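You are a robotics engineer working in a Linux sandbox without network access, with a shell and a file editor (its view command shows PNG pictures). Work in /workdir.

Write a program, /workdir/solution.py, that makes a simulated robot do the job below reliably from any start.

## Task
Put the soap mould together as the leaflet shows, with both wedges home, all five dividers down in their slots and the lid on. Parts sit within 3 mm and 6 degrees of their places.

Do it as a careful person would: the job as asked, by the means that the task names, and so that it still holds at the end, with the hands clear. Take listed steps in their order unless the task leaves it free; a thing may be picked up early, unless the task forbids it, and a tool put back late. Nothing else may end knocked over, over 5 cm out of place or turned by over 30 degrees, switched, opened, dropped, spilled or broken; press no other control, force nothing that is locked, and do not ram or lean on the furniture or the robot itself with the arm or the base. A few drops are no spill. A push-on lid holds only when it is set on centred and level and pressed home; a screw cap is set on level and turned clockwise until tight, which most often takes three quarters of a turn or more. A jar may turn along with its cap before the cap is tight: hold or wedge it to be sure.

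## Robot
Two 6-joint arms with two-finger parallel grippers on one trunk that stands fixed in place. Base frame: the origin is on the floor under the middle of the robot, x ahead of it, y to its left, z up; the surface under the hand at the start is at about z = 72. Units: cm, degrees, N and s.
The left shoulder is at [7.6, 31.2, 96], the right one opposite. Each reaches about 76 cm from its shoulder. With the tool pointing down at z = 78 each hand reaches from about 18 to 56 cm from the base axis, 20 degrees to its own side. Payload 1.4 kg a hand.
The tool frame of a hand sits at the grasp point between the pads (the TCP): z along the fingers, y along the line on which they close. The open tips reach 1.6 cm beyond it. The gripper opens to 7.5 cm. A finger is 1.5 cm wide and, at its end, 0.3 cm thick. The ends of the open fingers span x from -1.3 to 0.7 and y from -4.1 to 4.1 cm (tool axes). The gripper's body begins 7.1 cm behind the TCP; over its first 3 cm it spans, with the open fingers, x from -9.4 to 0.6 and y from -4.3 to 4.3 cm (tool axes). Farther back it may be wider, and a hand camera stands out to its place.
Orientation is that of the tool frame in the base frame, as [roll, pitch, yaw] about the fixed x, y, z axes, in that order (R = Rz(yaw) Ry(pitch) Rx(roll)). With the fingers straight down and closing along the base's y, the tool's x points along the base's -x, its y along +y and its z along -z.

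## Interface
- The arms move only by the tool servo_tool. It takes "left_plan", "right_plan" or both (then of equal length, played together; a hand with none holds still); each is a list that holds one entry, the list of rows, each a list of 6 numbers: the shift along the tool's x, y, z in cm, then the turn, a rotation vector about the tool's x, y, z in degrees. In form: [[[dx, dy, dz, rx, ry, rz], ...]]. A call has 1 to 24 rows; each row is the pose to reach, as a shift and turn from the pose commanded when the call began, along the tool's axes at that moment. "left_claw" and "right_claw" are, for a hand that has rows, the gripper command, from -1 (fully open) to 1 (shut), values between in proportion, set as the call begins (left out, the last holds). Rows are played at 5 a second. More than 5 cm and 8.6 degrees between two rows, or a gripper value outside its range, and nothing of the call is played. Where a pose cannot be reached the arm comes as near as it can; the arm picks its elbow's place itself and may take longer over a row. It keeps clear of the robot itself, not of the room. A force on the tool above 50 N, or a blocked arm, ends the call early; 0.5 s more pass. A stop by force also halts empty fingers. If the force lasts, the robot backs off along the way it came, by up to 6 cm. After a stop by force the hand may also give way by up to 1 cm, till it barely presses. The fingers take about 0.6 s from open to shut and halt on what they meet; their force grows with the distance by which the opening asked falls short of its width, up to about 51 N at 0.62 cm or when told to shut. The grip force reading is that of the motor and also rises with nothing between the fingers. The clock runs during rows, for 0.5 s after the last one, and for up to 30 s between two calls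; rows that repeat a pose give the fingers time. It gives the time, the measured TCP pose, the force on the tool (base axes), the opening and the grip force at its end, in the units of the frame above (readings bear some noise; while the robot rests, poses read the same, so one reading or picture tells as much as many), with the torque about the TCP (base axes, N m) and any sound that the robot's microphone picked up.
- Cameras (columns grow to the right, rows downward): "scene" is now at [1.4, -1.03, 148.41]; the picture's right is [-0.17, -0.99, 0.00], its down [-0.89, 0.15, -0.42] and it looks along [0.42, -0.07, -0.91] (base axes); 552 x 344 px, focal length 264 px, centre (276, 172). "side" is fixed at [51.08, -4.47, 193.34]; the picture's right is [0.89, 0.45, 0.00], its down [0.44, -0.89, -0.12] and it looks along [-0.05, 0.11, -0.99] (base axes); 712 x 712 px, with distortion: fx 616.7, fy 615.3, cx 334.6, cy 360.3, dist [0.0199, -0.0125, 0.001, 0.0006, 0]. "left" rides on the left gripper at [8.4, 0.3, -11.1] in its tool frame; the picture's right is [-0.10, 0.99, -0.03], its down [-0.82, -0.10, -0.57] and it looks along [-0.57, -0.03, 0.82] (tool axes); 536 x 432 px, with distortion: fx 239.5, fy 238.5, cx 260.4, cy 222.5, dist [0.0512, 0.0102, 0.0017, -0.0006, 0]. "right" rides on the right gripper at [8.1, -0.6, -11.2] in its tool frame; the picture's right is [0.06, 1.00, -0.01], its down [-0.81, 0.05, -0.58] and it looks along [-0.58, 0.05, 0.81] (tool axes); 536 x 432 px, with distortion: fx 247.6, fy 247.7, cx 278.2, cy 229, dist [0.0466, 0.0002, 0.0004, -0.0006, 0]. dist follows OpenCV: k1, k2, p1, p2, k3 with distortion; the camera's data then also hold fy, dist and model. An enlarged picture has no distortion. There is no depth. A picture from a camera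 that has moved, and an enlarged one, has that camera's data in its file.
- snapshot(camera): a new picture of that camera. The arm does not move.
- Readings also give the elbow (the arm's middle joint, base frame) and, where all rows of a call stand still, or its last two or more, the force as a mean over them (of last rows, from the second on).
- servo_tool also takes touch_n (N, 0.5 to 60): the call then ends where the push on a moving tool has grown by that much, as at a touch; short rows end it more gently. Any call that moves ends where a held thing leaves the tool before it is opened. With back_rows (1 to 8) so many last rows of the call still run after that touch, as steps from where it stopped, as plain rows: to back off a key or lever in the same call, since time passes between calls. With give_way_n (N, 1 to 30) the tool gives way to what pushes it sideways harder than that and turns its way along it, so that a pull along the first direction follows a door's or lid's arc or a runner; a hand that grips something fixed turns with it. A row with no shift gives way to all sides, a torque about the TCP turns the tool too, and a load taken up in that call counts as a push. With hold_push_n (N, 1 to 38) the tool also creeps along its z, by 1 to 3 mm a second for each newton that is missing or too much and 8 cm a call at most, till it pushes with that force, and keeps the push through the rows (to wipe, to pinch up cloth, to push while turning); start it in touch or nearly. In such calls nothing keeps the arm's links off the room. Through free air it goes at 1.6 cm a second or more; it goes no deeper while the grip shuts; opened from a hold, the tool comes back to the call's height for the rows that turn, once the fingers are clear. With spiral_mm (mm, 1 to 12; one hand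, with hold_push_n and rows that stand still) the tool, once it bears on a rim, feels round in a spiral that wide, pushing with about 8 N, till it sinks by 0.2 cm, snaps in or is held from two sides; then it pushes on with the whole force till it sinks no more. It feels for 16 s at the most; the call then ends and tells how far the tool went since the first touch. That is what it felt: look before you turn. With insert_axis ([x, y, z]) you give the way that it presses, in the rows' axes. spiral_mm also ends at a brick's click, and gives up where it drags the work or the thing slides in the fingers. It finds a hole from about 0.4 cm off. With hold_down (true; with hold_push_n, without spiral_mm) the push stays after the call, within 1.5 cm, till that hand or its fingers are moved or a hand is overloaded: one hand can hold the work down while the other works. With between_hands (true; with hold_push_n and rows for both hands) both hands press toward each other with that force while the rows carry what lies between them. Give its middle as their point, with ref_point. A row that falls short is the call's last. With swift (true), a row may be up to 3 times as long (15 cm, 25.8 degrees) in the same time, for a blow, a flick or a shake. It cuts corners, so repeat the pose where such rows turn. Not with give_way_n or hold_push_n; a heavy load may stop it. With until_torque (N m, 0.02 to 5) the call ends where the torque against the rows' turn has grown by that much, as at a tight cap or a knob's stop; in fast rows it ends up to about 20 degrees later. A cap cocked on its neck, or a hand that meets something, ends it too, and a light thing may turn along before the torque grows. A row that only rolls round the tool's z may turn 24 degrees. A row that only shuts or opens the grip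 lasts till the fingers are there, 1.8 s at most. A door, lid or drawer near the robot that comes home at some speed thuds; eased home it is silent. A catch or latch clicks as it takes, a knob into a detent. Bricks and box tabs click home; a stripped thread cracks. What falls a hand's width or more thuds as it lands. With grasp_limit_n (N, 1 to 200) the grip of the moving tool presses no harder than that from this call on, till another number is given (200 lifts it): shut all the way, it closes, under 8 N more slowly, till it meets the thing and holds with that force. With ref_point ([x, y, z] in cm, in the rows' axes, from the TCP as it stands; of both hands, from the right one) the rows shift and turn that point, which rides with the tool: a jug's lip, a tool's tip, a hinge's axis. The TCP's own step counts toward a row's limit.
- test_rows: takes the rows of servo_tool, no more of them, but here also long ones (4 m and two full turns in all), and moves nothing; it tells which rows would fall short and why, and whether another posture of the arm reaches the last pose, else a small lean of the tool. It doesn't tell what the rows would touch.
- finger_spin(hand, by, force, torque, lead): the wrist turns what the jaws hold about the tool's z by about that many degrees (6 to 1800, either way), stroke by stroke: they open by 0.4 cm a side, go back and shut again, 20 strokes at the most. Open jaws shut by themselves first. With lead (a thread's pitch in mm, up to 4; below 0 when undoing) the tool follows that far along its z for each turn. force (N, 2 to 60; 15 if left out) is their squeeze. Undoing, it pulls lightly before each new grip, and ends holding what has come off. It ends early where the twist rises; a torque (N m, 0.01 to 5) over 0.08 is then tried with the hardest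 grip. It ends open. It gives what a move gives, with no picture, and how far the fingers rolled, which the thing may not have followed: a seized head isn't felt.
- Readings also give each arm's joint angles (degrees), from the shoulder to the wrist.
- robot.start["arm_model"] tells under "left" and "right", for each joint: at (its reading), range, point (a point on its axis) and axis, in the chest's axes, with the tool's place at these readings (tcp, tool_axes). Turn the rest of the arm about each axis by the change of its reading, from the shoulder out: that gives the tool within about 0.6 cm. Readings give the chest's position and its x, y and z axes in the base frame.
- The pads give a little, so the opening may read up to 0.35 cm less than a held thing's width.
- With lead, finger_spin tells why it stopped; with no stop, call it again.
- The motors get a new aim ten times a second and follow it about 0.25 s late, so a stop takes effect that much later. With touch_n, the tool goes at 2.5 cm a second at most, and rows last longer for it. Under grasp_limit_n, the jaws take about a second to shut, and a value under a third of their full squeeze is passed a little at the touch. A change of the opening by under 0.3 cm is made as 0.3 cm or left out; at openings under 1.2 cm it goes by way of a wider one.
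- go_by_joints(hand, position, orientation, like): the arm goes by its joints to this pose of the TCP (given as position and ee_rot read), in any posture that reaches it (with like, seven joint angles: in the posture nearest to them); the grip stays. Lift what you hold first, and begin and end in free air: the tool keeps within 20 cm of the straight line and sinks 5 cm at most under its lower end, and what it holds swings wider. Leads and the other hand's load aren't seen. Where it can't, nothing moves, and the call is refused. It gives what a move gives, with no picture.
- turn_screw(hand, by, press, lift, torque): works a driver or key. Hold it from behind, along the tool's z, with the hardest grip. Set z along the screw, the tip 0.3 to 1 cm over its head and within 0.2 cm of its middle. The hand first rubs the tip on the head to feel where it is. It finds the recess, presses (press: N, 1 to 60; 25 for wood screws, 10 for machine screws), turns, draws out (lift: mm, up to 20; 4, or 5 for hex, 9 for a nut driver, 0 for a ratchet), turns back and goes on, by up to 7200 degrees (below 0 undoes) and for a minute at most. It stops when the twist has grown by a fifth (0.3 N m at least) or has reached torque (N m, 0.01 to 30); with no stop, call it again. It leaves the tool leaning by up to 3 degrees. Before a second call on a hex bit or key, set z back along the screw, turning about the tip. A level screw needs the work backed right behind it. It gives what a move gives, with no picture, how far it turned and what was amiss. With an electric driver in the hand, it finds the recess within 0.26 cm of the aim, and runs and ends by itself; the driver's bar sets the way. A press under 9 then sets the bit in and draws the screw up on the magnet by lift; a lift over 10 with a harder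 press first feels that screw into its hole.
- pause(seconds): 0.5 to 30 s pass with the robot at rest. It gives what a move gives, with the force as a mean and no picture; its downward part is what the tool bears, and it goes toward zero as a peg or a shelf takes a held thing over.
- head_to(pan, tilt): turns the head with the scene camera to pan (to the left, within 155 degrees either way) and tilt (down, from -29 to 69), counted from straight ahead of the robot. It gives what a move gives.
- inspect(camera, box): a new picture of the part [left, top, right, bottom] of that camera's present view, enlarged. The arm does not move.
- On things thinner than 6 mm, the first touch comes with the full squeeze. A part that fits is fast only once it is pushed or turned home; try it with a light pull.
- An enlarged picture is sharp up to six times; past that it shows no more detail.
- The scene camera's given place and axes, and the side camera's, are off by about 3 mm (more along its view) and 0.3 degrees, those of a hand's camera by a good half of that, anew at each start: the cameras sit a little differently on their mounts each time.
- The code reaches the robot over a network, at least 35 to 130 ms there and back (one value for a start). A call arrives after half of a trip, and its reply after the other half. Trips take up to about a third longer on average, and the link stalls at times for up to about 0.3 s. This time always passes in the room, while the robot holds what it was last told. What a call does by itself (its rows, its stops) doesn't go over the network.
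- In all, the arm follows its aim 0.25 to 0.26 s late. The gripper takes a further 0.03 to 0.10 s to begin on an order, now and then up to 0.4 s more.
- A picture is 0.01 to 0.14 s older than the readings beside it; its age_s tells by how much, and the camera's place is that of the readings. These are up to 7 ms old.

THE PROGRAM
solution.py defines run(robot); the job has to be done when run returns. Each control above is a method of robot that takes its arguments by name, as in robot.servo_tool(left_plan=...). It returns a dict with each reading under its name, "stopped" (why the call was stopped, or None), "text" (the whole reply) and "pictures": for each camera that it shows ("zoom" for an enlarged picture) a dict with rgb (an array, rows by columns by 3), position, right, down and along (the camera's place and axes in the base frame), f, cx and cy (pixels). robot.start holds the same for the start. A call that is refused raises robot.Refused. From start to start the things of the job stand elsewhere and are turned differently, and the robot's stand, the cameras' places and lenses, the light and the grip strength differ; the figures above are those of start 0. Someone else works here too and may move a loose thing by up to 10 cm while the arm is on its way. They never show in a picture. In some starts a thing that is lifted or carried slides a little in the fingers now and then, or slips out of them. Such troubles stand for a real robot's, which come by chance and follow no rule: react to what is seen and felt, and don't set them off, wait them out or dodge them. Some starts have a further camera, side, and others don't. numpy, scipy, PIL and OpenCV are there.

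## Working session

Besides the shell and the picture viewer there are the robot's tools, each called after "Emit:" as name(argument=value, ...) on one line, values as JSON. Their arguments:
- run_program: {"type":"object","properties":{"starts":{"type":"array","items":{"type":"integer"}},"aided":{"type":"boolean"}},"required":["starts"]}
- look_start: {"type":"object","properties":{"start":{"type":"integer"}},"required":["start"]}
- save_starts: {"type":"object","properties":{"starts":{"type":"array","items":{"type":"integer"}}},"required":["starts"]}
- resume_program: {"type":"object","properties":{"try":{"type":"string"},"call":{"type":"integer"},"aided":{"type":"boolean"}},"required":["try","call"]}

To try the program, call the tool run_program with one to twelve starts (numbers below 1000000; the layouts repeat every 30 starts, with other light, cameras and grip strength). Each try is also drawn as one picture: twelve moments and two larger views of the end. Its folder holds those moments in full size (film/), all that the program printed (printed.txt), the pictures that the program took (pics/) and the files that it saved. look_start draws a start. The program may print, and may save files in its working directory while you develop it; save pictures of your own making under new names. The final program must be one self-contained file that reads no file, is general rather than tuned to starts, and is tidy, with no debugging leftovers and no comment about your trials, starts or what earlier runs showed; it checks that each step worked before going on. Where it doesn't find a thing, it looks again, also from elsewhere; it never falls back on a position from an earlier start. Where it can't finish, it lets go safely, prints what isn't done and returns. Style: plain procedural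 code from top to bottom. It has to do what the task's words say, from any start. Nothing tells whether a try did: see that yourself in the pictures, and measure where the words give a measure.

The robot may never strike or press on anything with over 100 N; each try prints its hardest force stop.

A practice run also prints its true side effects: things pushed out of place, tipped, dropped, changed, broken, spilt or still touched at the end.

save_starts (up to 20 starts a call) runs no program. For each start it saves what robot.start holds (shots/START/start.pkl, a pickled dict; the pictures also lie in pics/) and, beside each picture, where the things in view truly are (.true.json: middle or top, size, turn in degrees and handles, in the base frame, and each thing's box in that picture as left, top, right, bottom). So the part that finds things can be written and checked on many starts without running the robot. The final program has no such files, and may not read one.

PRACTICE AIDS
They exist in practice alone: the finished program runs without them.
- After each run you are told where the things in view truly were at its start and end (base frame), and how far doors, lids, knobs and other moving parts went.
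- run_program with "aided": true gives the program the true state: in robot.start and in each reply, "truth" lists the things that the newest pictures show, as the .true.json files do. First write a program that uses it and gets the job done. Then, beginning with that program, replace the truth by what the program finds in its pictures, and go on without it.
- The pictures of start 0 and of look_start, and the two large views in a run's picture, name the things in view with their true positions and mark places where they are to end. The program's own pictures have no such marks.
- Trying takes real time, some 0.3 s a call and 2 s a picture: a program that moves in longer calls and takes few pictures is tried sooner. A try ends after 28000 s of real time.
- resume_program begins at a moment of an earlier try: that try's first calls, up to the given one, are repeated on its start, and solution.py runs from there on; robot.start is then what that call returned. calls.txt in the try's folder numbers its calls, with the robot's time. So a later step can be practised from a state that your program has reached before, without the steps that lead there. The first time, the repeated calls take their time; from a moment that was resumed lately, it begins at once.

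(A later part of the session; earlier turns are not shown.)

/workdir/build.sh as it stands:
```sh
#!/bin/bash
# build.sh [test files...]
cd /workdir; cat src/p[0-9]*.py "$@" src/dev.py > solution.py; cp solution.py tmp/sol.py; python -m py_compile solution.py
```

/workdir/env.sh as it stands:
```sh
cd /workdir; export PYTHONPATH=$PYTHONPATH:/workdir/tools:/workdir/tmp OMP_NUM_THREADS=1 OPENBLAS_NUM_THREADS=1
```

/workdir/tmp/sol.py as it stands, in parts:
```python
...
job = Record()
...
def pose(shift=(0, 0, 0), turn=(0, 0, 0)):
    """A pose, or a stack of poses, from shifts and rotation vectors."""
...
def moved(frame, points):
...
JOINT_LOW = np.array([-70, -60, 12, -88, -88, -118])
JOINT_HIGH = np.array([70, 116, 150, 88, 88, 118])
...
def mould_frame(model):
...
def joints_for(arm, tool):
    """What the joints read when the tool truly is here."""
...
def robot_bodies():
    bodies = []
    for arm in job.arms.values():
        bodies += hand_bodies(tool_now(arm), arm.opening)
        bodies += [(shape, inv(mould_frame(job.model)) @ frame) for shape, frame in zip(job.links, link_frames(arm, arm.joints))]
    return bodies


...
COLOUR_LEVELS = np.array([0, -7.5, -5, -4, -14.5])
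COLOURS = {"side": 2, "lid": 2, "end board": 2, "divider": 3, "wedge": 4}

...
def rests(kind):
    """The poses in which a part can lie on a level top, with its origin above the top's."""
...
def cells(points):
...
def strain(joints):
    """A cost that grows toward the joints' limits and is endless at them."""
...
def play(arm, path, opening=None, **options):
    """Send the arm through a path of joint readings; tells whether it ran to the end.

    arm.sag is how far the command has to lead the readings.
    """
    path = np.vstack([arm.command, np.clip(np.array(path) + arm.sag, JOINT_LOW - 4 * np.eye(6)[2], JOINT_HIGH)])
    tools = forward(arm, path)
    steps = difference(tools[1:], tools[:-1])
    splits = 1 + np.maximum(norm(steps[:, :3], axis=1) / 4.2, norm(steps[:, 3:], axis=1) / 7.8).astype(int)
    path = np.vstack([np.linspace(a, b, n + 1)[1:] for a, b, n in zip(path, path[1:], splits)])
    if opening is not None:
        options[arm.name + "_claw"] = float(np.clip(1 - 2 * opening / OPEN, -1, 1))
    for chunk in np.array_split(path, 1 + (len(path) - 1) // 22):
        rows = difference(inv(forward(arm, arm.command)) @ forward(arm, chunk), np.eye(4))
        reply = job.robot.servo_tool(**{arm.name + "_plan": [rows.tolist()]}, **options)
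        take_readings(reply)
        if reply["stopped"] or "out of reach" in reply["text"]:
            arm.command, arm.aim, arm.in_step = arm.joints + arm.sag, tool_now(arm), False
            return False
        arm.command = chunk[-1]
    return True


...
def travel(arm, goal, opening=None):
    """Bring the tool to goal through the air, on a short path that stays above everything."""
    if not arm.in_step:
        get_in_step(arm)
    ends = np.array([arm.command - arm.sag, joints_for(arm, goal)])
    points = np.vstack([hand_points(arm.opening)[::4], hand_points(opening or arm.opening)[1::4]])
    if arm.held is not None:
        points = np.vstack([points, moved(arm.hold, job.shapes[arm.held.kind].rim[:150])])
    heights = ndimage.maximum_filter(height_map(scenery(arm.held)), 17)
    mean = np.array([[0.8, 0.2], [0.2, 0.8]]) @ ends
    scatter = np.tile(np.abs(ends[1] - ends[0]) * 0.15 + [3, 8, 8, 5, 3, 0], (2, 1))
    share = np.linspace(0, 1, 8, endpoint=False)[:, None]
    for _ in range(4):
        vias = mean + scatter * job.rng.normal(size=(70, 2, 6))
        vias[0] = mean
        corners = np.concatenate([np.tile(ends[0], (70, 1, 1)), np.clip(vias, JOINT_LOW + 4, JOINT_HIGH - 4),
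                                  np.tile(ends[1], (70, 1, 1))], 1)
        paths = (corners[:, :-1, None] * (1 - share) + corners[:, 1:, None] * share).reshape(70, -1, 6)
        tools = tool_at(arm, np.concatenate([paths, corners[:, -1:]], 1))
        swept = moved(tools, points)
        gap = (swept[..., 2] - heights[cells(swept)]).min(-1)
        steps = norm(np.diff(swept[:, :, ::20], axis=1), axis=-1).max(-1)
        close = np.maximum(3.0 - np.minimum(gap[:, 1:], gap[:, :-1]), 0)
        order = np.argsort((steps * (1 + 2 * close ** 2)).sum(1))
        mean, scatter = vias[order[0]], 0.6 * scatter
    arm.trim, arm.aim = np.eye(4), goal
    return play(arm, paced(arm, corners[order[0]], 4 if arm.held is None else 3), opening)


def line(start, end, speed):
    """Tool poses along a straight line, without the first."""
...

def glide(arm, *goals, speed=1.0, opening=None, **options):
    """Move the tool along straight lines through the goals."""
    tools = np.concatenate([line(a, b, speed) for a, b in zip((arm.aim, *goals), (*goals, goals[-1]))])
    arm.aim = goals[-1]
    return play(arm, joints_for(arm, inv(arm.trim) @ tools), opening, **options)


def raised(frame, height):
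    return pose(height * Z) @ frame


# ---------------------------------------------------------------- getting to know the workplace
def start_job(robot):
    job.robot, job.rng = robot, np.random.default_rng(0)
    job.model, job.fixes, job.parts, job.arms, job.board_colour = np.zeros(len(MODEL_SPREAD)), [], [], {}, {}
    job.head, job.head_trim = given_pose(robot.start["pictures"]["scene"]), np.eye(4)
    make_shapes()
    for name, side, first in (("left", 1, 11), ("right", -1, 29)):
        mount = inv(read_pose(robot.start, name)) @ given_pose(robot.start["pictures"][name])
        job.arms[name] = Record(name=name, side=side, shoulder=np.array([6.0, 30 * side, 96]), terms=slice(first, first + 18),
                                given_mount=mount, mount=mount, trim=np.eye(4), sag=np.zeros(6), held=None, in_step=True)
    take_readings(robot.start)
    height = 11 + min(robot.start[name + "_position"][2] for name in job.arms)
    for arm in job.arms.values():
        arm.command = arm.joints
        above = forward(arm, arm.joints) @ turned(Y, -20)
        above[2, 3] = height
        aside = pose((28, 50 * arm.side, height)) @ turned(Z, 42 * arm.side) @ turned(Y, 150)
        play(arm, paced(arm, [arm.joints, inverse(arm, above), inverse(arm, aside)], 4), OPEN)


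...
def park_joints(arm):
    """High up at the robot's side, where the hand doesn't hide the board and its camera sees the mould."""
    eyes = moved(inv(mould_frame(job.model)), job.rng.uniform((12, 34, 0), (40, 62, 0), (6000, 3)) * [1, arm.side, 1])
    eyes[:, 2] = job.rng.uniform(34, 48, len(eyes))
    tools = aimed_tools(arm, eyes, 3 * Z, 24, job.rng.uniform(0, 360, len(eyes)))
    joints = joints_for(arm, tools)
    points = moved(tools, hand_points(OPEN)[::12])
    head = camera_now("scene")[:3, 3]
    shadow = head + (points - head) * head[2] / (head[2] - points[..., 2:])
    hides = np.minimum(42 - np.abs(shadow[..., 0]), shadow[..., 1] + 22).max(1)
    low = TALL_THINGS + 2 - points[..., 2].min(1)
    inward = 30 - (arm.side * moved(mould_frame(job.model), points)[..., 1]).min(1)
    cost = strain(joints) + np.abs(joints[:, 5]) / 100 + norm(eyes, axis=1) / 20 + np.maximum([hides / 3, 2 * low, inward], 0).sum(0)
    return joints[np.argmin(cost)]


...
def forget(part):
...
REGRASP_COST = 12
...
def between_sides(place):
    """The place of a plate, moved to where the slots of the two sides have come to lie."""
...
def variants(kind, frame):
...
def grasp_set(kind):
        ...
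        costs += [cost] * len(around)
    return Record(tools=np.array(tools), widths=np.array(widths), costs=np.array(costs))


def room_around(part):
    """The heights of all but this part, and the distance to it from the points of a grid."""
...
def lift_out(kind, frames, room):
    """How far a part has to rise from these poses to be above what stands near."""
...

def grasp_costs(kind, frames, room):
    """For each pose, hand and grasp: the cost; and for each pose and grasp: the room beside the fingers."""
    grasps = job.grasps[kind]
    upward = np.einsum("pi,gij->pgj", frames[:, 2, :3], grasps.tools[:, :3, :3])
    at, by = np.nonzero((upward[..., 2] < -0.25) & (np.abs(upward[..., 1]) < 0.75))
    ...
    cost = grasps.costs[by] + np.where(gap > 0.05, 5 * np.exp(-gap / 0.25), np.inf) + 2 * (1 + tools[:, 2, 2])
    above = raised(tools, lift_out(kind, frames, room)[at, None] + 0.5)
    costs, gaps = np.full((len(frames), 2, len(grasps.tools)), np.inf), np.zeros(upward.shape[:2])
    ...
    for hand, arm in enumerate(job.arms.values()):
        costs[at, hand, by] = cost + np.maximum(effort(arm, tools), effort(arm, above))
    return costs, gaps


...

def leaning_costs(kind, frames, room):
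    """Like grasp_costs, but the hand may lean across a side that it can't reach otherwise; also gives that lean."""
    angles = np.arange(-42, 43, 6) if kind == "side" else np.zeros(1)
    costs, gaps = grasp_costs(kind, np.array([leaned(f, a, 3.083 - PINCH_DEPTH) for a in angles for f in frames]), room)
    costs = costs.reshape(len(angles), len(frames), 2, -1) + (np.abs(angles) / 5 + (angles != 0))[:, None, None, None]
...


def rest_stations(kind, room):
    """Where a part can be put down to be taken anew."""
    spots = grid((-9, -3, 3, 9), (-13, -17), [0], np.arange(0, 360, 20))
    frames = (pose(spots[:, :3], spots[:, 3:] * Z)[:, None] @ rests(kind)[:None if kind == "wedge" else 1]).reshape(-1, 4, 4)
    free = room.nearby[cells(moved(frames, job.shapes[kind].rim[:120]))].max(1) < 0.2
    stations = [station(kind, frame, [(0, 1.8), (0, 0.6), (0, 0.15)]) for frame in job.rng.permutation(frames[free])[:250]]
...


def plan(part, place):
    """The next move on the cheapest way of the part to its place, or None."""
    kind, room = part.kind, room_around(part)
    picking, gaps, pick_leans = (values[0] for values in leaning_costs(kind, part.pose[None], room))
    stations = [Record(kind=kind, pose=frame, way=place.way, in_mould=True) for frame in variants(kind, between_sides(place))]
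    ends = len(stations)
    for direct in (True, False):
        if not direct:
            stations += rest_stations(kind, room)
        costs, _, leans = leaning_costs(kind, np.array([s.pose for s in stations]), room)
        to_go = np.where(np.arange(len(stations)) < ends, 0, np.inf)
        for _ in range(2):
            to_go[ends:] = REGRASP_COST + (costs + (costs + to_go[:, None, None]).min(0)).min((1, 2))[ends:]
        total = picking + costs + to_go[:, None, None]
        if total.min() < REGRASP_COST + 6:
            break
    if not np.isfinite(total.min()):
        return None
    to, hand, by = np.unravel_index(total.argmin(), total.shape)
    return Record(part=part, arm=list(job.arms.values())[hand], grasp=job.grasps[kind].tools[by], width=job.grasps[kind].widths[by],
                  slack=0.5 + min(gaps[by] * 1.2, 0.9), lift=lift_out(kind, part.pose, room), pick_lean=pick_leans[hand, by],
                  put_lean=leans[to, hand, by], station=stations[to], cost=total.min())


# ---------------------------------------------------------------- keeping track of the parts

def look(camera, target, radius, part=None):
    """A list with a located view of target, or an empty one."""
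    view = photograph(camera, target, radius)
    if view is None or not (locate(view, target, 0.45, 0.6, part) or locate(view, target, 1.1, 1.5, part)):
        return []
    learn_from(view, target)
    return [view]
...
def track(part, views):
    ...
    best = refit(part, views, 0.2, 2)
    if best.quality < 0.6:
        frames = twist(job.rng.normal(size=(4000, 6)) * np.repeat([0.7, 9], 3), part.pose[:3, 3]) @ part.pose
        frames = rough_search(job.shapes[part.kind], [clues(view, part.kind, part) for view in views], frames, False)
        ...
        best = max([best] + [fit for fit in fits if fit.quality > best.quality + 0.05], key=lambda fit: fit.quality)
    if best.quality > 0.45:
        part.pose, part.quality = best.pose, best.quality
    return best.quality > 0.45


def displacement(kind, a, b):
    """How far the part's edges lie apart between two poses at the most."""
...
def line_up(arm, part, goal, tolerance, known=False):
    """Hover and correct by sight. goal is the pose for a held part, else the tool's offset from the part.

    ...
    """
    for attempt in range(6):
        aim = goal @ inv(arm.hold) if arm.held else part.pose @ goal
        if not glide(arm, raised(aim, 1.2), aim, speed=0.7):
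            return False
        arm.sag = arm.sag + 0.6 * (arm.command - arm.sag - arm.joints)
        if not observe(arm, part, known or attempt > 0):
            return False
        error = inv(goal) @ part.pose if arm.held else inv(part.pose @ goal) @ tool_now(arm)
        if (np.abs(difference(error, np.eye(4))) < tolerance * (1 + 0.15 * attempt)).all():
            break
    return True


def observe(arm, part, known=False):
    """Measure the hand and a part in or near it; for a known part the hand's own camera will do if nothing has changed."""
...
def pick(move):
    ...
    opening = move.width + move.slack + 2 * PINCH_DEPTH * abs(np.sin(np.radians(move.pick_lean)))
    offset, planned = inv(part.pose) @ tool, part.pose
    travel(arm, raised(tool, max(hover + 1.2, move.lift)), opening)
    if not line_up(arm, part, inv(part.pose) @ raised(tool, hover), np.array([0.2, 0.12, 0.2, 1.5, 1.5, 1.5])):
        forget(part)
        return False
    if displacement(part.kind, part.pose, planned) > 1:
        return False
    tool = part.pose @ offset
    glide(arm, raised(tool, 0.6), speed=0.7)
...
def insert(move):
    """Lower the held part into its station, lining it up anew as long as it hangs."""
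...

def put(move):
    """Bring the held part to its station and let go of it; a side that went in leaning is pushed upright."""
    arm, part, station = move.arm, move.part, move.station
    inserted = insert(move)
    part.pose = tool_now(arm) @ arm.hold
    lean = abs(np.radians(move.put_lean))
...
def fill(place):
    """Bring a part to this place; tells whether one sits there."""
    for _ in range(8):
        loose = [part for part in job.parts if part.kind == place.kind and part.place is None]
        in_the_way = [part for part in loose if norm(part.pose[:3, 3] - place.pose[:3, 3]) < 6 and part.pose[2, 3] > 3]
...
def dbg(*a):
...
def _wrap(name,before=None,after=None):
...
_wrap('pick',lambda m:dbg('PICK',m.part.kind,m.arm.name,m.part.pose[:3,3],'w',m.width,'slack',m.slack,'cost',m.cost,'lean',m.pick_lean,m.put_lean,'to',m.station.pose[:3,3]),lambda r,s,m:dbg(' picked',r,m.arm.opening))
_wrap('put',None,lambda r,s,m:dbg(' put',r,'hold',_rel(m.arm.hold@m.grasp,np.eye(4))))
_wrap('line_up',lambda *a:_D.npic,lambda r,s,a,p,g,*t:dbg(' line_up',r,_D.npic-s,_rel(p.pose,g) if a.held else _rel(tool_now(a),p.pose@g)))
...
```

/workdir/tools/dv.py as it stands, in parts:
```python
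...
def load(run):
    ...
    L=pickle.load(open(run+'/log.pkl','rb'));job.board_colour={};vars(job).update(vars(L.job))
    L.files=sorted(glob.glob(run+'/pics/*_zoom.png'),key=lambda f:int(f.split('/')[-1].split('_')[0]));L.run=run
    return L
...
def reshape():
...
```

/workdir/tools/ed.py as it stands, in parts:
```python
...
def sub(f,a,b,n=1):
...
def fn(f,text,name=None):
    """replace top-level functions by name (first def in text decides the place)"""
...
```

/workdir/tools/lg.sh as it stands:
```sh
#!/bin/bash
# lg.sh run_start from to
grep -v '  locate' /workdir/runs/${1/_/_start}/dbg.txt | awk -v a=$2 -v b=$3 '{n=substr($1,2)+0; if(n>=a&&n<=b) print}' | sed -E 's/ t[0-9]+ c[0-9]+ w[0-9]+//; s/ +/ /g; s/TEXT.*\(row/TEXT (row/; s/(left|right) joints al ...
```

```bash
. /workdir/env.sh; cd /workdir; cat > tmp/e1.py <<'E'
from ed import *
fn('p7','''
def near_body(arm, tools):
    """How far the hand stays from the robot's own deck and shoulder."""
    centres = np.array([(8.4, 0, -11.5), (-5, 4, -7.5), (-5, -4, -7.5), (-4.4, 0, -16.6), (0, 0, -2)])
    x, y, z = np.moveaxis(moved(mould_frame(job.model) @ tools, centres), -1, 0)
    deck = np.hypot(np.maximum(x - 13, 0), np.maximum(z - 83.5, 0))
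    shoulder = norm([x - arm.shoulder[0], y - arm.shoulder[1], np.maximum(z - 99.5, 0)], axis=0) - 1.6
    return (np.minimum(deck, shoulder) - [6.8, 10.5, 10.5, 9.8, 5.5]).min(-1)


def effort(arm, tools):
    """The strain, and costs for coming near the robot's body or where the other hand waits."""
    across = -arm.side * (mould_frame(job.model) @ tools)[..., 1, 3]
    gap = near_body(arm, tools)
    crowding = np.maximum(across, 0) / 4 + np.maximum(3 - gap, 0)
    return strain(joints_for(arm, tools)) + np.where((across < 15) & (gap > 0), crowding, np.inf)
''','effort')
sub('p7','''    splits = 1 + np.maximum(norm(steps[:, :3], axis=1) / 4.2, norm(steps[:, 3:], axis=1) / 7.8).astype(int)
''','''    lengths = norm(steps[:, :3], axis=1) / 4.2, norm(steps[:, 3:], axis=1) / 7.8, np.abs(np.diff(path, axis=0)).max(1) / 12
    splits = 1 + np.max(lengths, 0).astype(int)
''')
sub('p7','''        gap = (swept[..., 2] - heights[cells(swept)]).min(-1)
''','''        gap = np.minimum((swept[..., 2] - heights[cells(swept)]).min(-1), 2 + near_body(arm, tools))
''')
fn('p7','''
def glide(arm, *goals, speed=1.0, opening=None, **options):
    """Move the tool along straight lines through the goals, as far as they are in reach; tells whether it got there."""
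    tools = np.concatenate([line(a, b, speed) for a, b in zip((arm.aim, *goals), (*goals, goals[-1]))])
    path = joints_for(arm, inv(arm.trim) @ tools)
    reach = np.cumprod(((path > JOINT_LOW - 3) & (path < JOINT_HIGH + 3)).all(1)).sum()
    if reach == 0:
        return False
    arm.aim = tools[reach - 1]
    return play(arm, path[:reach], opening, **options) and reach == len(path)
''')
sub('p8','cost = strain(joints) + np.abs(joints[:, 5])','cost = effort(arm, tools) + np.abs(joints[:, 5])')
# planning
sub('p9a','return Record(tools=np.array(tools), widths=np.array(widths), costs=np.array(costs))','return Record(kind=kind, tools=np.array(tools), widths=np.array(widths), costs=np.array(costs))')
sub('p9a','''def grasp_costs(kind, frames, room):''','''def grasp_costs(grasps, frames, room):''')
sub('p9a','''    grasps = job.grasps[kind]
    upward''','''    upward''')
sub('p9a','lift_out(kind, frames, room)[at, None]','lift_out(grasps.kind, frames, room)[at, None]')
sub('p9a','def leaning_costs(kind,','def leaning_costs(grasps,')
sub('p9a','''if kind == "side" else np.zeros(1)
    costs, gaps = grasp_costs(kind,''','''if grasps.kind == "side" else np.zeros(1)
    costs, gaps = grasp_costs(grasps,''')
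sub('p9a','''    frames = (pose(spots[:, :3], spots[:, 3:] * Z)[:, None] @ rests(kind)[:None if kind == "wedge" else 1]).reshape(-1, 4, 4)
''','''    steady = rests(kind)[1:] if kind == "wedge" else rests(kind)[:1]
    frames = (pose(spots[:, :3], spots[:, 3:] * Z)[:, None] @ steady).reshape(-1, 4, 4)
''')
fn('p9a','''
def plan(part, place):
    """The next move on the cheapest way of the part to its place, or None. A held part keeps its grasp for that move."""
    kind, room, grasps, arms = part.kind, room_around(part), job.grasps[part.kind], list(job.arms.values())
    holders = [arm for arm in arms if arm.held is part]
    for arm in holders:
        grasps = Record(kind=kind, tools=np.array([*grasps.tools, inv(arm.hold)]),
                        widths=np.append(grasps.widths, arm.opening), costs=np.append(grasps.costs, 0))
    picking, gaps, pick_leans = (values[0] for values in leaning_costs(grasps, part.pose[None], room))
    for hand, arm in enumerate(arms):
        if holders:
            picking[hand] = np.inf
            picking[hand, -1] = 0 if arm.held is part else np.inf
    stations = [Record(kind=kind, pose=frame, way=place.way, in_mould=True) for frame in variants(kind, between_sides(place))]
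    ends = len(stations)
    for direct in (True, False):
        if not direct:
            stations += rest_stations(kind, room)
        costs, _, leans = leaning_costs(grasps, np.array([s.pose for s in stations]), room)
        to_go = np.where(np.arange(len(stations)) < ends, 0, np.inf)
        for _ in range(2):
            to_go[ends:] = REGRASP_COST + (costs + (costs + to_go[:, None, None]).min(0)).min((1, 2))[ends:]
        total = picking + costs + to_go[:, None, None]
        if total.min() < REGRASP_COST + 6:
            break
    if not np.isfinite(total.min()):
        return None
    to, hand, by = np.unravel_index(total.argmin(), total.shape)
    return Record(part=part, arm=arms[hand], grasp=grasps.tools[by], width=grasps.widths[by], slack=0.5 + min(gaps[by] * 1.2, 0.9),
                  lift=lift_out(kind, part.pose, room), pick_lean=pick_leans[hand, by], put_lean=leans[to, hand, by],
                  station=stations[to], cost=total.min())
''')
sub('p9a','''        costs[at, hand, by] = cost + np.maximum(effort(arm, tools), effort(arm, above))
''','''        setbacks = sum(4 * (np.abs(tools - tool) < (0.2, 0.2, 0.2, 1.5)).all((1, 2)) for tool in arm.setbacks)
        costs[at, hand, by] = cost + setbacks + np.maximum(effort(arm, tools), effort(arm, above))
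''')
sub('p8','held=None, in_step=True)','held=None, in_step=True, setbacks=[])')
# handling
sub('p9b','''    if best.quality > 0.45:
        part.pose, part.quality = best.pose, best.quality
    return best.quality > 0.45
''','''    if best.quality < LEAST_QUALITY[part.kind]:
        return False
    part.pose, part.quality = best.pose, best.quality
    return True
''')
sub('p9b','''    if best.quality < 0.6:
''','''    if best.quality < LEAST_QUALITY[part.kind] + 0.15:
''')
sub('p6','''COLOURS = {''','''LEAST_QUALITY = {"side": 0.48, "lid": 0.55, "end board": 0.52, "divider": 0.42, "wedge": 0.58}
COLOURS = {''')
sub('p9b','''    for attempt in range(6):
        aim = goal @ inv(arm.hold) if arm.held else part.pose @ goal
''','''    before = part.pose
    for attempt in range(6):
        aim = goal @ inv(arm.hold) if arm.held else part.pose @ goal
''')
sub('p9b','''        if not observe(arm, part, known or attempt > 0):
            return False
''','''        if not observe(arm, part, known or attempt > 0):
            return False
        if displacement(part.kind, part.pose, goal if arm.held else before) > (3 if arm.held else 1):
            return False
''')
sub('p9b','''    offset, planned = inv(part.pose) @ tool, part.pose
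    travel(arm, raised(tool, max(hover + 1.2, move.lift)), opening)
    if not line_up(arm, part, inv(part.pose) @ raised(tool, hover), np.array([0.2, 0.12, 0.2, 1.5, 1.5, 1.5])):
        forget(part)
        return False
    if displacement(part.kind, part.pose, planned) > 1:
        return False
''','''    offset = inv(part.pose) @ tool
    arm.setbacks.append(tool)
    if not (travel(arm, raised(tool, max(hover + 1.2, move.lift)), opening)
            and line_up(arm, part, inv(part.pose) @ raised(tool, hover), np.array([0.2, 0.12, 0.2, 1.5, 1.5, 1.5]))):
        return False
''')
sub('p9b','''def put(move):
    """Bring the held part to its station and let go of it; a side that went in leaning is pushed upright."""
    arm, part, station = move.arm, move.part, move.station
    inserted = insert(move)
    part.pose''','''def put(move, place):
    """Bring the held part to a station and let go of it; a side that went in leaning is pushed upright."""
    arm, part = move.arm, move.part
    for _ in range(4):
        inserted = insert(move)
        if inserted or arm.opening < 0.4 * move.width:
            break
        arm.setbacks.append(move.station.pose @ move.grasp)
        observe(arm, part)
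        move = plan(part, place) or move
    station = move.station
    part.pose''')
sub('p9c','put(move)','put(move, place)')
sub('p9c','''    for _ in range(8):
''','''    for arm in job.arms.values():
        arm.setbacks = []
    for _ in range(8):
''')
sub('dev',"_wrap('put',None,lambda r,s,m:","_wrap('insert',None,lambda r,s,m:dbg(' insert',r,m.arm.opening,m.station.pose[:3,3]))\n_wrap('put',None,lambda r,s,m,pl:")
E
python tmp/e1.py && ./build.sh && (python tools/t_plan.py runs/010_start{1,4,8,9,10,12,14,15} > tmp/pa.txt & python tools/t_plan.py runs/010_start{16,18,19,20} runs/009_start{0,2,11,13} > tmp/pb.txt; wait; cat tmp/pa.txt tmp/pb.txt)
```

```text
Traceback (most recent call last):
  File "/workdir/tools/t_plan.py", line 11, in <module>
    M=[m for m in(plan(p,pl) for p in job.parts if p.kind==pl.kind and p.place is None) if m]
                 ^^^^^^^^^^^^^^^^^^^^^^^^^^^^^^^^^^^^^^^^^^^^^^^^^^^^^^^^^^^^^^^^^^^^^^
  File "/workdir/tools/t_plan.py", line 11, in <genexpr>
    M=[m for m in(plan(p,pl) for p in job.parts if p.kind==pl.kind and p.place is None) if m]
                  ~~~~^^^^^^
  File "/workdir/tmp/sol.py", line 1238, in plan
    picking, gaps, pick_leans = (values[0] for values in leaning_costs(grasps, part.pose[None], room))
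                                                         ~~~~~~~~~~~~~^^^^^^^^^^^^^^^^^^^^^^^^^^^^^^^
  File "/workdir/tmp/sol.py", line 1212, in leaning_costs
    costs, gaps = grasp_costs(grasps, np.array([leaned(f, a, 3.083 - PINCH_DEPTH) for a in angles for f in frames]), room)
                  ~~~~~~~~~~~^^^^^^^^^^^^^^^^^^^^^^^^^^^^^^^^^^^^^^^^^^^^^^^^^^^^^^^^^^^^^^^^^^^^^^^^^^^^^^^^^^^^^^^^^^^^^
  File "/workdir/tmp/sol.py", line 1199, in grasp_costs
    setbacks = sum(4 * (np.abs(tools - tool) < (0.2, 0.2, 0.2, 1.5)).all((1, 2)) for tool in arm.setbacks)
                                                                                             ^^^^^^^^^^^^
AttributeError: 'types.SimpleNamespace' object has no attribute 'setbacks'
Traceback (most recent call last):
  File "/workdir/tools/t_plan.py", line 11, in <module>
    M=[m for m in(plan(p,pl) for p in job.parts if p.kind==pl.kind and p.place is None) if m]
                 ^^^^^^^^^^^^^^^^^^^^^^^^^^^^^^^^^^^^^^^^^^^^^^^^^^^^^^^^^^^^^^^^^^^^^^
  File "/workdir/tools/t_plan.py", line 11, in <genexpr>
    M=[m for m in(plan(p,pl) for p in job.parts if p.kind==pl.kind and p.place is None) if m]
                  ~~~~^^^^^^
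  File "/workdir/tmp/sol.py", line 1238, in plan
    picking, gaps, pick_leans = (values[0] for values in leaning_costs(grasps, part.pose[None], room))
                                                         ~~~~~~~~~~~~~^^^^^^^^^^^^^^^^^^^^^^^^^^^^^^^
  File "/workdir/tmp/sol.py", line 1212, in leaning_costs
    costs, gaps = grasp_costs(grasps, np.array([leaned(f, a, 3.083 - PINCH_DEPTH) for a in angles for f in frames]), room)
                  ~~~~~~~~~~~^^^^^^^^^^^^^^^^^^^^^^^^^^^^^^^^^^^^^^^^^^^^^^^^^^^^^^^^^^^^^^^^^^^^^^^^^^^^^^^^^^^^^^^^^^^^^
  File "/workdir/tmp/sol.py", line 1199, in grasp_costs
    setbacks = sum(4 * (np.abs(tools - tool) < (0.2, 0.2, 0.2, 1.5)).all((1, 2)) for tool in arm.setbacks)
                                                                                             ^^^^^^^^^^^^
AttributeError: 'types.SimpleNamespace' object has no attribute 'setbacks'
```

```bash
. /workdir/env.sh; cd /workdir; sed -i "s/^    L.files=sorted/    for a in job.arms.values(): a.setbacks=[];a.held=None\n    L.files=sorted/" tools/dv.py; (python tools/t_plan.py runs/010_start{1,4,8,9,10,12,14,15} > tmp/pa.txt & python tools/t_plan.py runs/010_start{16,18,19,20} runs/009_start{0,2,11,13} > tmp/pb.txt; wait; cat tmp/pa.txt tmp/pb.txt)
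```

```text
_start1 sL4 sL1 eL1 eL13>H eR1 wL34[w1.5 37,-52]>H wR7[w2.3 22,-67] wL42[w2.6 -14,-14]>H wR27[w1.5 29,-60]>H wR7[w2.3 22,-67] dR2 dR1 dR1 dR1 dR0 lR1 17s
_start4 sR13(30,6) sR5 eR4 eL14>H eR0 wR19[w2.3 -55,0]>0 wR5[w2.3 -30,-30] wL21[w2.3 -55,0]>0 wR6[w2.3 -30,-30] dR0 dR0 dR0 dR0 dR0 lR0 15s
_start8 sL13(6,30) sL8(12,0) eL1 eL13>H eR1 wL5[w2.2 -37,-37] wL24[w2.5 -51,37]>0 wR6[w2.2 -37,-37] dR1 dR1 dR1 dR2 dR1 lR1 11s
_start9 sR2 sR1 eR1 eR4 wR5[w2.3 -30,-30] wR22[w2.3 -33,22]>0 wR5[w2.3 -22,-22] dR1 dR1 dR2 dR3 dR4 lR0 11s
start10 sL2 sL1 eL0 eL13>H eR1 wL39[w2.5 0,0]>H wL26[w2.5 -52,37]>0 wL9[w2.2 -22,-22] wL42[w2.5 -7,-7]>H wL28[w2.5 -52,37]>0 wL10[w2.2 -22,-22] dR3 dR2 dR1 dR1 dR0 lR1 22s
start12 sL6(0,12) sL3 eL1 eL7 wL5[w2.3 -29,-30] wL25[w1.5 -60,29]>H wR5[w2.3 22,-67] dR2 dR1 dR1 dR1 dR1 lR1 10s
start14 sR16(36,12) sR7(12,0) eR4 eR4 wR25[w1.5 22,-67]>H wR5[w2.2 14,-75] wR41[w2.5 -29,-29]>H wL24[w2.5 -59,29]>0 wR5[w2.2 -37,-37] dR1 dR1 dR0 dR1 dR0 lR1 17s
start15 sR20(42,24) sR10(24,0) eR4 eL15>H eR1 wR4[w2.2 -29,-30] wL26[w2.5 -52,37]>0 wR4[w2.2 -30,-30] dR1 dR1 dR1 dR1 dR1 lR1 12s
start16 sL2 sL1 eL0 eL4 wL26[w2.5 -52,37]>0 wL5[w2.2 -30,-30] wL39[w2.5 -7,-7]>H wL26[w2.5 29,-60]>0 wL7[w2.2 -30,-30] dR3 dR2 dR1 dR1 dR0 lR0 17s
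start18 sL16(18,36) sL14(30,18) eL1 eL8 wL33[w2.3 10,10]>H wL21[w2.3 -56,0]>0 wL5[w2.3 -30,-30] wL41[w2.3 -18,-18]>H wL26[w2.3 -56,0]>0 wL8[w2.3 -37,-37] dR2 dR2 dR1 dR1 dR1 lR1 23s
start19 sL9(0,18) sL6(6,0) eL1 eL15>H eR0 wL26[w2.4 -59,29]>0 wL6[w2.2 -37,-37] wL39[w2.4 0,0]>H wL26[w2.4 -52,37]>0 wR7[w2.2 -37,-37] dR1 dR0 dR0 dR0 dR0 lR0 18s
start20 sL10(0,30) sL3 eL1 eL13>H eR1 wL5[w2.3 -30,-30] wL28[w1.5 -60,29]>H wR6[w2.3 22,-67] dR1 dR1 dR1 dR1 dR1 lR1 11s
_start0 sL7(0,18) sL4(6,0) eL1 eL5 wL6[w2.3 -38,-37] wR34[w2.3 -12,-11]>H wL21[w2.3 -56,0]>0 wL7[w2.3 -37,-37] dR3 dR2 dR1 dR1 dR1 lR1 12s
_start2 sL3 sL2 eL0 eL2 wL4[w2.3 -30,-30] wL44[w4.8 -59,-60]>H wL21[w2.6 -52,37]>0 wL4[w2.3 -30,-30] dL2 dL5 dR10 dR6 dR4 lNONE 14s
start11 sL24(36,42) sR14(30,0) eL4 eL14>H eR1 wR38[w2.5 -7,-7]>H wL24[w2.5 -52,37]>0 wR6[w2.2 -30,-30] wL39[w2.5 -15,-14]>H wL24[w2.5 -52,37]>0 wR6[w2.2 -30,-30] dR1 dR1 dR1 dR1 dR1 lR2 22s
start13 sL15(12,42) sL10(24,0) eL1 eL14>H eR1 wL5[w2.3 -30,-30] wL37[w2.6 -15,-15]>H wR24[w1.5 29,-60]>H wR4[w2.3 14,-75] dR3 dR2 dR2 dR1 dR1 lR5 12s
```

Emit:
run_program(starts=[31,39,42,34], aided=true)

```text
start 31: the program ran to its end; ended at 409 s after 294 calls; force stops 0; side effects: none; picture: runs/015_start31/film.png
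truly, at the start (base frame, cm): slotted side middle [46.5, 26.3, 72.2], turned 103.0 degrees; slotted side middle [40.9, 24.9, 72.2], turned 103.0 degrees; end board middle [29.6, 28.7, 71.6], turned 103.0 degrees; end board middle [30.8, 23.6, 71.6], turned 103.0 degrees; divider middle [39.3, -18.9, 71.6], turned 107.0 degrees; divider middle [40.6, -24.4, 71.6], turned 103.0 degrees; divider middle [41.1, -30.3, 71.6], turned 97.0 degrees; divider middle [42.4, -32.3, 71.6], turned 103.0 degrees; divider middle [43.3, -36.2, 71.6], turned 103.0 degrees; wedge middle [38.6, 16.2, 70.2], turned 168.0 degrees; wedge middle [34.3, 5.5, 70.2], turned 142.0 degrees; mould lid middle [66.8, -20.9, 70.7], turned -95.0 degrees; mould board middle [42.7, -1.9, 70.0], turned -77.0 degrees; mould base middle [48.4, -0.6, 71.3], turned -77.0 degrees; mould leaflet middle [62.5, 42.3, 81.1], turned -75.0 degrees
truly, at the end (base frame, cm): slotted side middle [53.4, 26.5, 69.3], turned 104.0 degrees; slotted side middle [52.7, 0.5, 73.7], turned -77.0 degrees; end board middle [29.6, 28.7, 71.6], turned 103.0 degrees; end board middle [30.9, 23.6, 71.6], turned 103.0 degrees; divider middle [39.3, -18.9, 71.6], turned 107.0 degrees; divider middle [40.6, -24.4, 71.6], turned 103.0 degrees; divider middle [41.1, -30.3, 71.6], turned 96.0 degrees; divider middle [42.4, -32.3, 71.6], turned 103.0 degrees; divider middle [43.3, -36.2, 71.6], turned 103.0 degrees; wedge middle [38.6, 16.2, 70.2], turned 168.0 degrees; wedge middle [34.3, 5.5, 70.2], turned 142.0 degrees; mould lid middle [66.8, -20.9, 70.7], turned -95.0 degrees; mould leaflet middle [62.5, 42.3, 81.1], turned -75.0 degrees
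Not done: a side isn't in its place, nor are the parts that come after it.

start 39: the program ran to its end; ended at 2209 s after 1395 calls; force stops 0; side effects: loaf end1 was dropped, not set down; picture: runs/015_start39/film.png
truly, at the start (base frame, cm): slotted side middle [54.3, 2.6, 73.3], turned 79.0 degrees; slotted side middle [48.6, 3.7, 73.3], turned 79.0 degrees; end board middle [39.8, 12.0, 72.7], turned 79.0 degrees; end board middle [38.6, 4.1, 72.7], turned 78.0 degrees; divider middle [28.9, -38.8, 72.7], turned 82.0 degrees; divider middle [27.6, -41.6, 72.7], turned 79.0 degrees; divider middle [28.1, -44.2, 72.7], turned 75.0 degrees; divider middle [25.9, -49.6, 72.7], turned 79.0 degrees; divider middle [25.1, -53.7, 72.7], turned 79.0 degrees; wedge middle [37.0, 0.1, 72.5], turned -101.0 degrees; wedge middle [42.4, -2.8, 70.9], turned -179.0 degrees; mould lid middle [42.3, -56.4, 72.2], turned 166.0 degrees; mould board middle [39.0, -21.7, 71.2], turned -101.0 degrees; mould base middle [44.8, -22.9, 72.5], turned -101.0 degrees; mould leaflet middle [73.6, 9.8, 82.4], turned -102.0 degrees; toothpaste tube middle [22.9, -71.1, 76.6], turned -154.0 degrees
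truly, at the end (base frame, cm): slotted side middle [39.8, -21.9, 75.7], turned 79.0 degrees; slotted side middle [46.9, -23.3, 73.5], turned -101.0 degrees; end board middle [49.2, -6.4, 72.2], turned -101.0 degrees; end board middle [45.0, -7.6, 70.8], turned -12.0 degrees; divider middle [29.0, -38.8, 72.7], turned 82.0 degrees; divider middle [27.6, -41.5, 72.7], turned 79.0 degrees; divider middle [28.1, -44.2, 72.7], turned 75.0 degrees; divider middle [26.0, -49.6, 72.7], turned 79.0 degrees; divider middle [25.2, -53.6, 72.7], turned 79.0 degrees; wedge middle [37.1, 0.1, 72.5], turned -101.0 degrees; wedge middle [44.9, 4.8, 70.9], turned 13.0 degrees; mould lid middle [42.4, -56.4, 72.2], turned 166.0 degrees; mould base middle [44.8, -22.8, 72.5], turned -101.0 degrees; mould board middle [39.0, -21.7, 71.2], turned -101.0 degrees; toothpaste tube middle [22.9, -71.1, 76.6], turned -154.0 degrees
Not done: a end board isn't in its place, nor are the parts that come after it.

start 42: the program ran to its end; ended at 730 s after 598 calls; force stops 0; side effects: none; picture: runs/015_start42/film.png
truly, at the start (base frame, cm): slotted side middle [58.6, 26.3, 77.0], turned 93.0 degrees; slotted side middle [52.7, 26.0, 77.0], turned 93.0 degrees; end board middle [42.0, 31.8, 76.4], turned 93.0 degrees; end board middle [42.2, 24.1, 76.4], turned 92.0 degrees; divider middle [43.5, -16.9, 76.4], turned 93.0 degrees; divider middle [44.7, -25.2, 76.4], turned 106.0 degrees; divider middle [43.9, -27.9, 76.4], turned 93.0 degrees; divider middle [43.5, -30.5, 76.4], turned 90.0 degrees; divider middle [46.1, -34.3, 76.4], turned 95.0 degrees; wedge middle [42.3, 19.4, 76.1], turned -87.0 degrees; wedge middle [42.7, 8.0, 74.9], turned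 -37.0 degrees; mould lid middle [58.3, -26.4, 75.8], turned -89.0 degrees; roll-on deodorant middle [44.5, -57.8, 77.9], turned 0.0 degrees; conditioner bottle middle [45.8, 53.8, 81.5], turned 41.0 degrees; mould board middle [49.8, -1.4, 74.7], turned -87.0 degrees; mould base middle [55.7, -1.1, 76.1], turned -87.0 degrees
truly, at the end (base frame, cm): slotted side middle [51.2, -1.3, 78.5], turned 93.0 degrees; slotted side middle [60.5, -0.8, 78.5], turned -87.0 degrees; end board middle [56.4, -10.1, 79.1], turned 93.0 degrees; end board middle [55.4, 7.9, 79.1], turned 93.0 degrees; divider middle [55.7, 1.8, 79.1], turned 93.0 degrees; divider middle [56.1, -4.0, 79.1], turned 93.0 degrees; divider middle [56.2, -6.7, 79.1], turned 93.0 degrees; divider middle [55.9, -1.1, 79.1], turned 93.0 degrees; divider middle [55.5, 4.6, 79.1], turned 93.0 degrees; wedge middle [48.7, 5.0, 77.7], turned -87.0 degrees; wedge middle [49.5, -7.8, 77.7], turned -87.0 degrees; mould lid middle [55.8, -1.0, 83.1], turned -87.0 degrees; conditioner bottle middle [45.8, 53.8, 81.5], turned 41.0 degrees; roll-on deodorant middle [44.5, -57.8, 77.9], turned 0.0 degrees

start 34: the program ran to its end; ended at 1226 s after 1101 calls; force stops 0; side effects: none; picture: runs/015_start34/film.png
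truly, at the start (base frame, cm): slotted side middle [63.5, 5.9, 71.6], turned 78.0 degrees; slotted side middle [57.7, 7.1, 71.6], turned 78.0 degrees; end board middle [48.8, 15.7, 71.0], turned 78.0 degrees; end board middle [47.6, 10.4, 71.0], turned 78.0 degrees; divider middle [36.8, -36.1, 71.0], turned 74.0 degrees; divider middle [35.3, -38.8, 71.0], turned 78.0 degrees; divider middle [33.6, -41.4, 71.0], turned 78.0 degrees; divider middle [32.2, -45.3, 71.0], turned 91.0 degrees; divider middle [32.2, -49.4, 71.0], turned 70.0 degrees; wedge middle [40.9, -16.5, 69.2], turned -41.0 degrees; wedge middle [52.2, 4.3, 69.2], turned 165.0 degrees; mould lid middle [54.0, -44.0, 70.5], turned -175.0 degrees; mould board middle [47.4, -18.7, 69.5], turned -102.0 degrees; mould base middle [53.2, -20.0, 70.8], turned -102.0 degrees
truly, at the end (base frame, cm): slotted side middle [48.5, -19.1, 73.1], turned 78.0 degrees; slotted side middle [57.7, -21.0, 73.1], turned -102.0 degrees; end board middle [51.2, -29.0, 73.6], turned -102.0 degrees; end board middle [55.1, -11.1, 73.6], turned 78.0 degrees; divider middle [54.4, -14.4, 73.6], turned 78.0 degrees; divider middle [53.8, -17.2, 73.6], turned 78.0 degrees; divider middle [53.1, -20.0, 73.6], turned 78.0 degrees; divider middle [52.0, -25.7, 73.6], turned 78.0 degrees; divider middle [52.6, -22.9, 73.6], turned 78.0 degrees; wedge middle [47.9, -12.2, 72.2], turned -102.0 degrees; wedge middle [45.1, -24.9, 72.2], turned -102.0 degrees; mould lid middle [53.3, -20.0, 77.3], turned 78.0 degrees; mould board middle [47.3, -18.7, 69.5], turned -102.0 degrees; mould base middle [53.1, -20.0, 70.8], turned -102.0 degrees; cotton bud box middle [65.5, 30.7, 72.2], turned 80.0 degrees
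truly, parts that move: brown carton back bottom flap turns from 90 (shut) to 0 (open) degrees: 0 at the start, 0 to 0 on the way, 0 at the end; brown carton back wall turns from 90 (shut) to 0 (open) degrees: 178 at the start, 178 to 178 on the way, 178 at the end
```

```bash
. /workdir/env.sh; cd /workdir; python tools/sm.py runs/015_*; grep -h FILLED runs/015_start{42,34}/dbg.txt | cut -d']' -f2-; tools/lg.sh 015_31 40 300 | head -70
```

```text
015_start31  sL<STOPPED@49><SEARCH@54> sL(0,6)!line!pick sL(0,18)~~ sL. sL(36,0)!pick sL(42,0)!pick sL(42,0)!pick sL(42,0)!pick sL(42,0)!pick sL(42,0)!pick<SEARCH@251> sL(30,0)!line!pick sL(30,0)!line!pick<FAILED@292> [294 p142 t409 c104 w580]
015_start34  sR(30,6)<STOPPED@50>~~. sR(6,0)<STOPPED@95>!pick sR<STOPPED@113>!pick sR(12,0). eRx<SEARCH@547>. eL eR<STOPPED@594>!pick eR. wR wR. wL wR. dR dR~~ dR dR. dR dR. dR. dR~~. dR. lR. [1101 p521 t1226 c147 w2128]
015_start39  sR. sR. eR<STOPPED@127><SEARCH@132> eR eR~x~~xxx~xxx~~xxxxxxxxxxxxxxxxx eRxxxxxxxxxxxxxxxxxxxxxxxx eR!line!pick eRxxx~xx~xxxxxxxxxxxxxxxxxxx<SEARCH@1386><FAILED@1395> [1395 p536 t2209 c239 w4372]
015_start42  sL(0,12)xxx~~. sL. eL~. eL~ eR. wL. wL wR. dR~~. dR. dR~~. dR. dR dR. lR. [598 p270 t730 c100 w1238]
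 FILLED side [ 0.01 -0.03  0.1  -0.37  0.02 -0.14]
 FILLED side [-0.01  0.05  0.13  0.84  0.03 -0.02]
 FILLED end board [-0.08  0.06  0.09  0.29 -0.12  0.28]
 FILLED end board [-0.07 -0.05  0.08 -0.29 -0.29 -0.13]
 FILLED wedge [-0.06  0.04  0.    0.42  0.73  0.19]
 FILLED wedge [ 0.02 -0.07 -0.01 -2.31 -0.8   0.15]
 FILLED divider [-0.15 -0.04  0.14 -0.69 -0.05 -0.32]
 FILLED divider [ 0.14  0.06  0.16  0.6   0.34 -0.23]
 FILLED divider [ 0.15  0.05  0.15  0.18  0.29 -0.34]
 FILLED divider [-0.18 -0.09  0.15 -0.29 -0.18 -0.22]
 FILLED divider [ 0.13  0.07  0.02 -3.03 -0.04 -0.15]
 FILLED lid [-0.08  0.03 -0.17 -0.01 -0.11 -0.06]
 FILLED side [ 0.06  0.06  0.11  0.29  0.09 -0.14]
 FILLED side [ 0.05 -0.01  0.1   0.31 -0.06  0.1 ]
 FILLED end board [ 0.01  0.04  0.1   0.51 -0.05  0.44]
 FILLED end board [-0.09  0.05  0.13  0.25  0.25  0.64]
 FILLED wedge [-0.03 -0.03  0.02 -0.13 -0.7  -1.16]
 FILLED wedge [-0.02 -0.07  0.04 -1.06 -0.35  0.1 ]
 FILLED divider [-0.04 -0.01  0.23  0.57  0.02  0.16]
 FILLED divider [-0.14  0.05  0.22 -0.68  0.25  0.47]
 FILLED divider [ 0.07 -0.07  0.22  0.74 -0.34  0.6 ]
 FILLED divider [ 0.02  0.08  0.22 -0.5   0.04  0.52]
 FILLED divider [ 0.1   0.02  0.17 -0.44  0.03  0.78]
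 FILLED lid [-0.09  0.1  -0.08  0.25 -0.04  0.2 ]
[41 p22] track side True .74 [ .01 -. .06 -.25 -.04 -.04] [20, 21, 22]
[43 p23] line_up True 4 [ . -.08 -.21 .25 .13 .09]
[48 p23] picked True 1.3
[49 p23] STOPPED servo_tool stopped in row 5 (left hand): the held thing left the tool; the commanded pose is now the measured one
[49 p23] insert False .0 [. 4.56 4.65]
[51 p23] put None hold [ . . . -. . .]
[54 p26] track side False .74 [ . . . -. . -.] [24, 25, 26]
[54 p26] SEARCH side [-21.04 1.93 12.66]
[64 p31] found True .84 [-25.42 2.12 2.53] [-. .98 .18]
[64 p31] PICK side left [-26.59 -1.47 3.2 ] w 1.35 slack 1.4 cost 4.95 lean 0 -6 to [. 4.56 4.65]
[69 p34] track side True .8 [-. -.56 .05 14.23 . .01] [32, 33, 34]
[69 p34] line_up False 3 [ .11 -1.94 .28 -13.85 -.05 3.58]
[69 p34] picked False 2.77
[72 p37] track side True .82 [-.02 .01 -.03 -.07 -.01 -.02] [35, 36, 37]
[72 p37] PICK side left [-26.62 -2.01 3.22] w 1.35 slack 1.4 cost 6.54 lean 0 -18 to [. 4.56 4.65]
[77 p40] track side True .7 [-.01 . .01 -.08 .02 -.05] [38, 39, 40]
[79 p41] line_up True 4 [-.12 -.05 .11 -.16 -.19 -.19]
[84 p41] picked True 1.3
[90 p44] track side True .89 [ .25 .12 .18 -.05 -.18 .1 ] [42, 43, 44]
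[92 p45] line_up True 4 [ .08 .03 -.09 .17 .09 .02]
[97 p48] track side True .88 [ .01 .02 -.49 -.22 . .29] [46, 47, 48]
[101 p50] line_up True 5 [ .06 .1 -.05 .18 -.16 -.02]
[104 p50] sink True 3 .58 [-2.2 2.8 1.6]
[104 p50] insert True 1.3 [. 4.56 4.65]
[107 p50] put None hold [ .29 -.14 .28 -.33 .18 -.35]
[110 p53] track side True .9 [ -.08 .53 .73 -10.99 -.03 .09] [51, 52, 53]
[110 p53] PICK side left [.08 4.03 5.39] w 1.35 slack 1.4 cost 1.1 lean 0 0 to [. 4.56 4.65]
[115 p56] track side True .9 [ .01 . -. .09 -.02 . ] [54, 55, 56]
[121 p59] line_up True 6 [ .17 .14 .08 -.07 -.26 -.1 ]
[126 p59] picked True 1.3
[131 p62] track side True .89 [.05 .13 .29 .32 .04 .34] [60, 61, 62]
[131 p62] line_up True 3 [ .38 .28 -.2 .74 -1.19 .21]
[136 p64] line_up True 2 [ .06 .12 -.25 .27 -.1 -.16]
[137 p64] sink True 1 .26 [-.8 .7 -.7]
[140 p67] track side True .85 [ .02 .02 -.02 .1 .03 -.04] [65, 66, 67]
[140 p67] insert True 1.3 [. 4.56 4.65]
[142 p67] put None hold [-.03 -.14 -.28 .27 -.07 -.43]
[145 p70] track side True .85 [ . .02 -. -.48 -.01 .09] [68, 69, 70]
[145 p70] FILLED side [ .03 .03 .07 .02 -.04 -. ]
[145 p70] PICK side left [-25.42 2.12 2.53] w 1.35 slack .5 cost 9.98 lean -36 0 to [ . -4.54 4.65]
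[150 p73] track side True .87 [-.04 -.33 .09 10.81 .13 .03] [71, 72, 73]
[156 p77] track side True .68 [-.02 -.01 -. -.08 .08 -.05] [75, 76, 77]
[156 p77] line_up True 7 [-.03 .02 -.02 .36 .73 1.14]
[163 p77] picked False 3.4
[166 p80] track side True .87 [ .01 .02 -.08 .13 -.23 .06] [78, 79, 80]
[166 p80] PICK side left [-25.46 2.04 2.22] w 1.35 slack .5 cost 11.95 lean -42 0 to [ . -4.54 4.65]
[171 p83] track side True .84 [ .01 . .01 -.04 -.01 .02] [81, 82, 83]
[171 p83] line_up True 3 [ .16 .06 .06 -.17 .09 .03]
[178 p83] picked False 3.61
[181 p86] track side True .85 [-.02 -.01 -.73 -.04 1.53 -.02] [84, 85, 86]
[181 p86] PICK side left [-25.47 2.76 2.22] w 1.35 slack .5 cost 12.41 lean -42 0 to [ . -4.54 4.65]
[186 p89] track side True .61 [ .24 .11 .11 -.26 -.04 .04] [87, 88, 89]
[190 p92] track side True .63 [-.01 -.01 . .01 .05 -.03] [90, 91, 92]
[190 p92] line_up True 6 [-.1 -. . .2 -.17 .51]
[197 p92] picked False 3.59
[200 p95] track side True .76 [-.07 -.1 -1.1 -.13 -3.53 -.12] [93, 94, 95]
[200 p95] PICK side left [-25.34 3.75 2.21] w 1.35 slack .5 cost 11.71 lean -42 0 to [ . -4.54 4.65]
[205 p98] track side True .8 [-.01 -. -.02 .27 -.06 .13] [96, 97, 98]
[207 p99] line_up True 4 [ .07 .03 .03 .15 .07 -.17]
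[214 p99] picked False 3.63
[217 p102] track side True .79 [-.01 . -.65 .09 1.68 -.01] [100, 101, 102]
[217 p102] PICK side left [-25.34 4.42 2.21] w 1.35 slack .5 cost 11.24 lean -42 0 to [ . -4.54 4.65]
[222 p105] track side True .76 [-. . -. .01 -.04 -.03] [103, 104, 105]
[224 p106] line_up True 4 [-.13 -.02 -.11 -.2 -.23 -. ]
[231 p106] picked False 3.59
[234 p109] track side True .74 [ .03 .01 -.67 .07 -1.71 .05] [107, 108, 109]
[234 p109] PICK side left [-25.3 5.08 2.22] w 1.35 slack .5 cost 12.04 lean -42 0 to [ . -4.54 4.65]
[239 p112] track side True .8 [-. -. .01 -.06 .03 .05] [110, 111, 112]
[241 p113] line_up True 4 [ .08 -.05 -.08 -.02 -.01 -.07]
[248 p113] picked False 3.59
```

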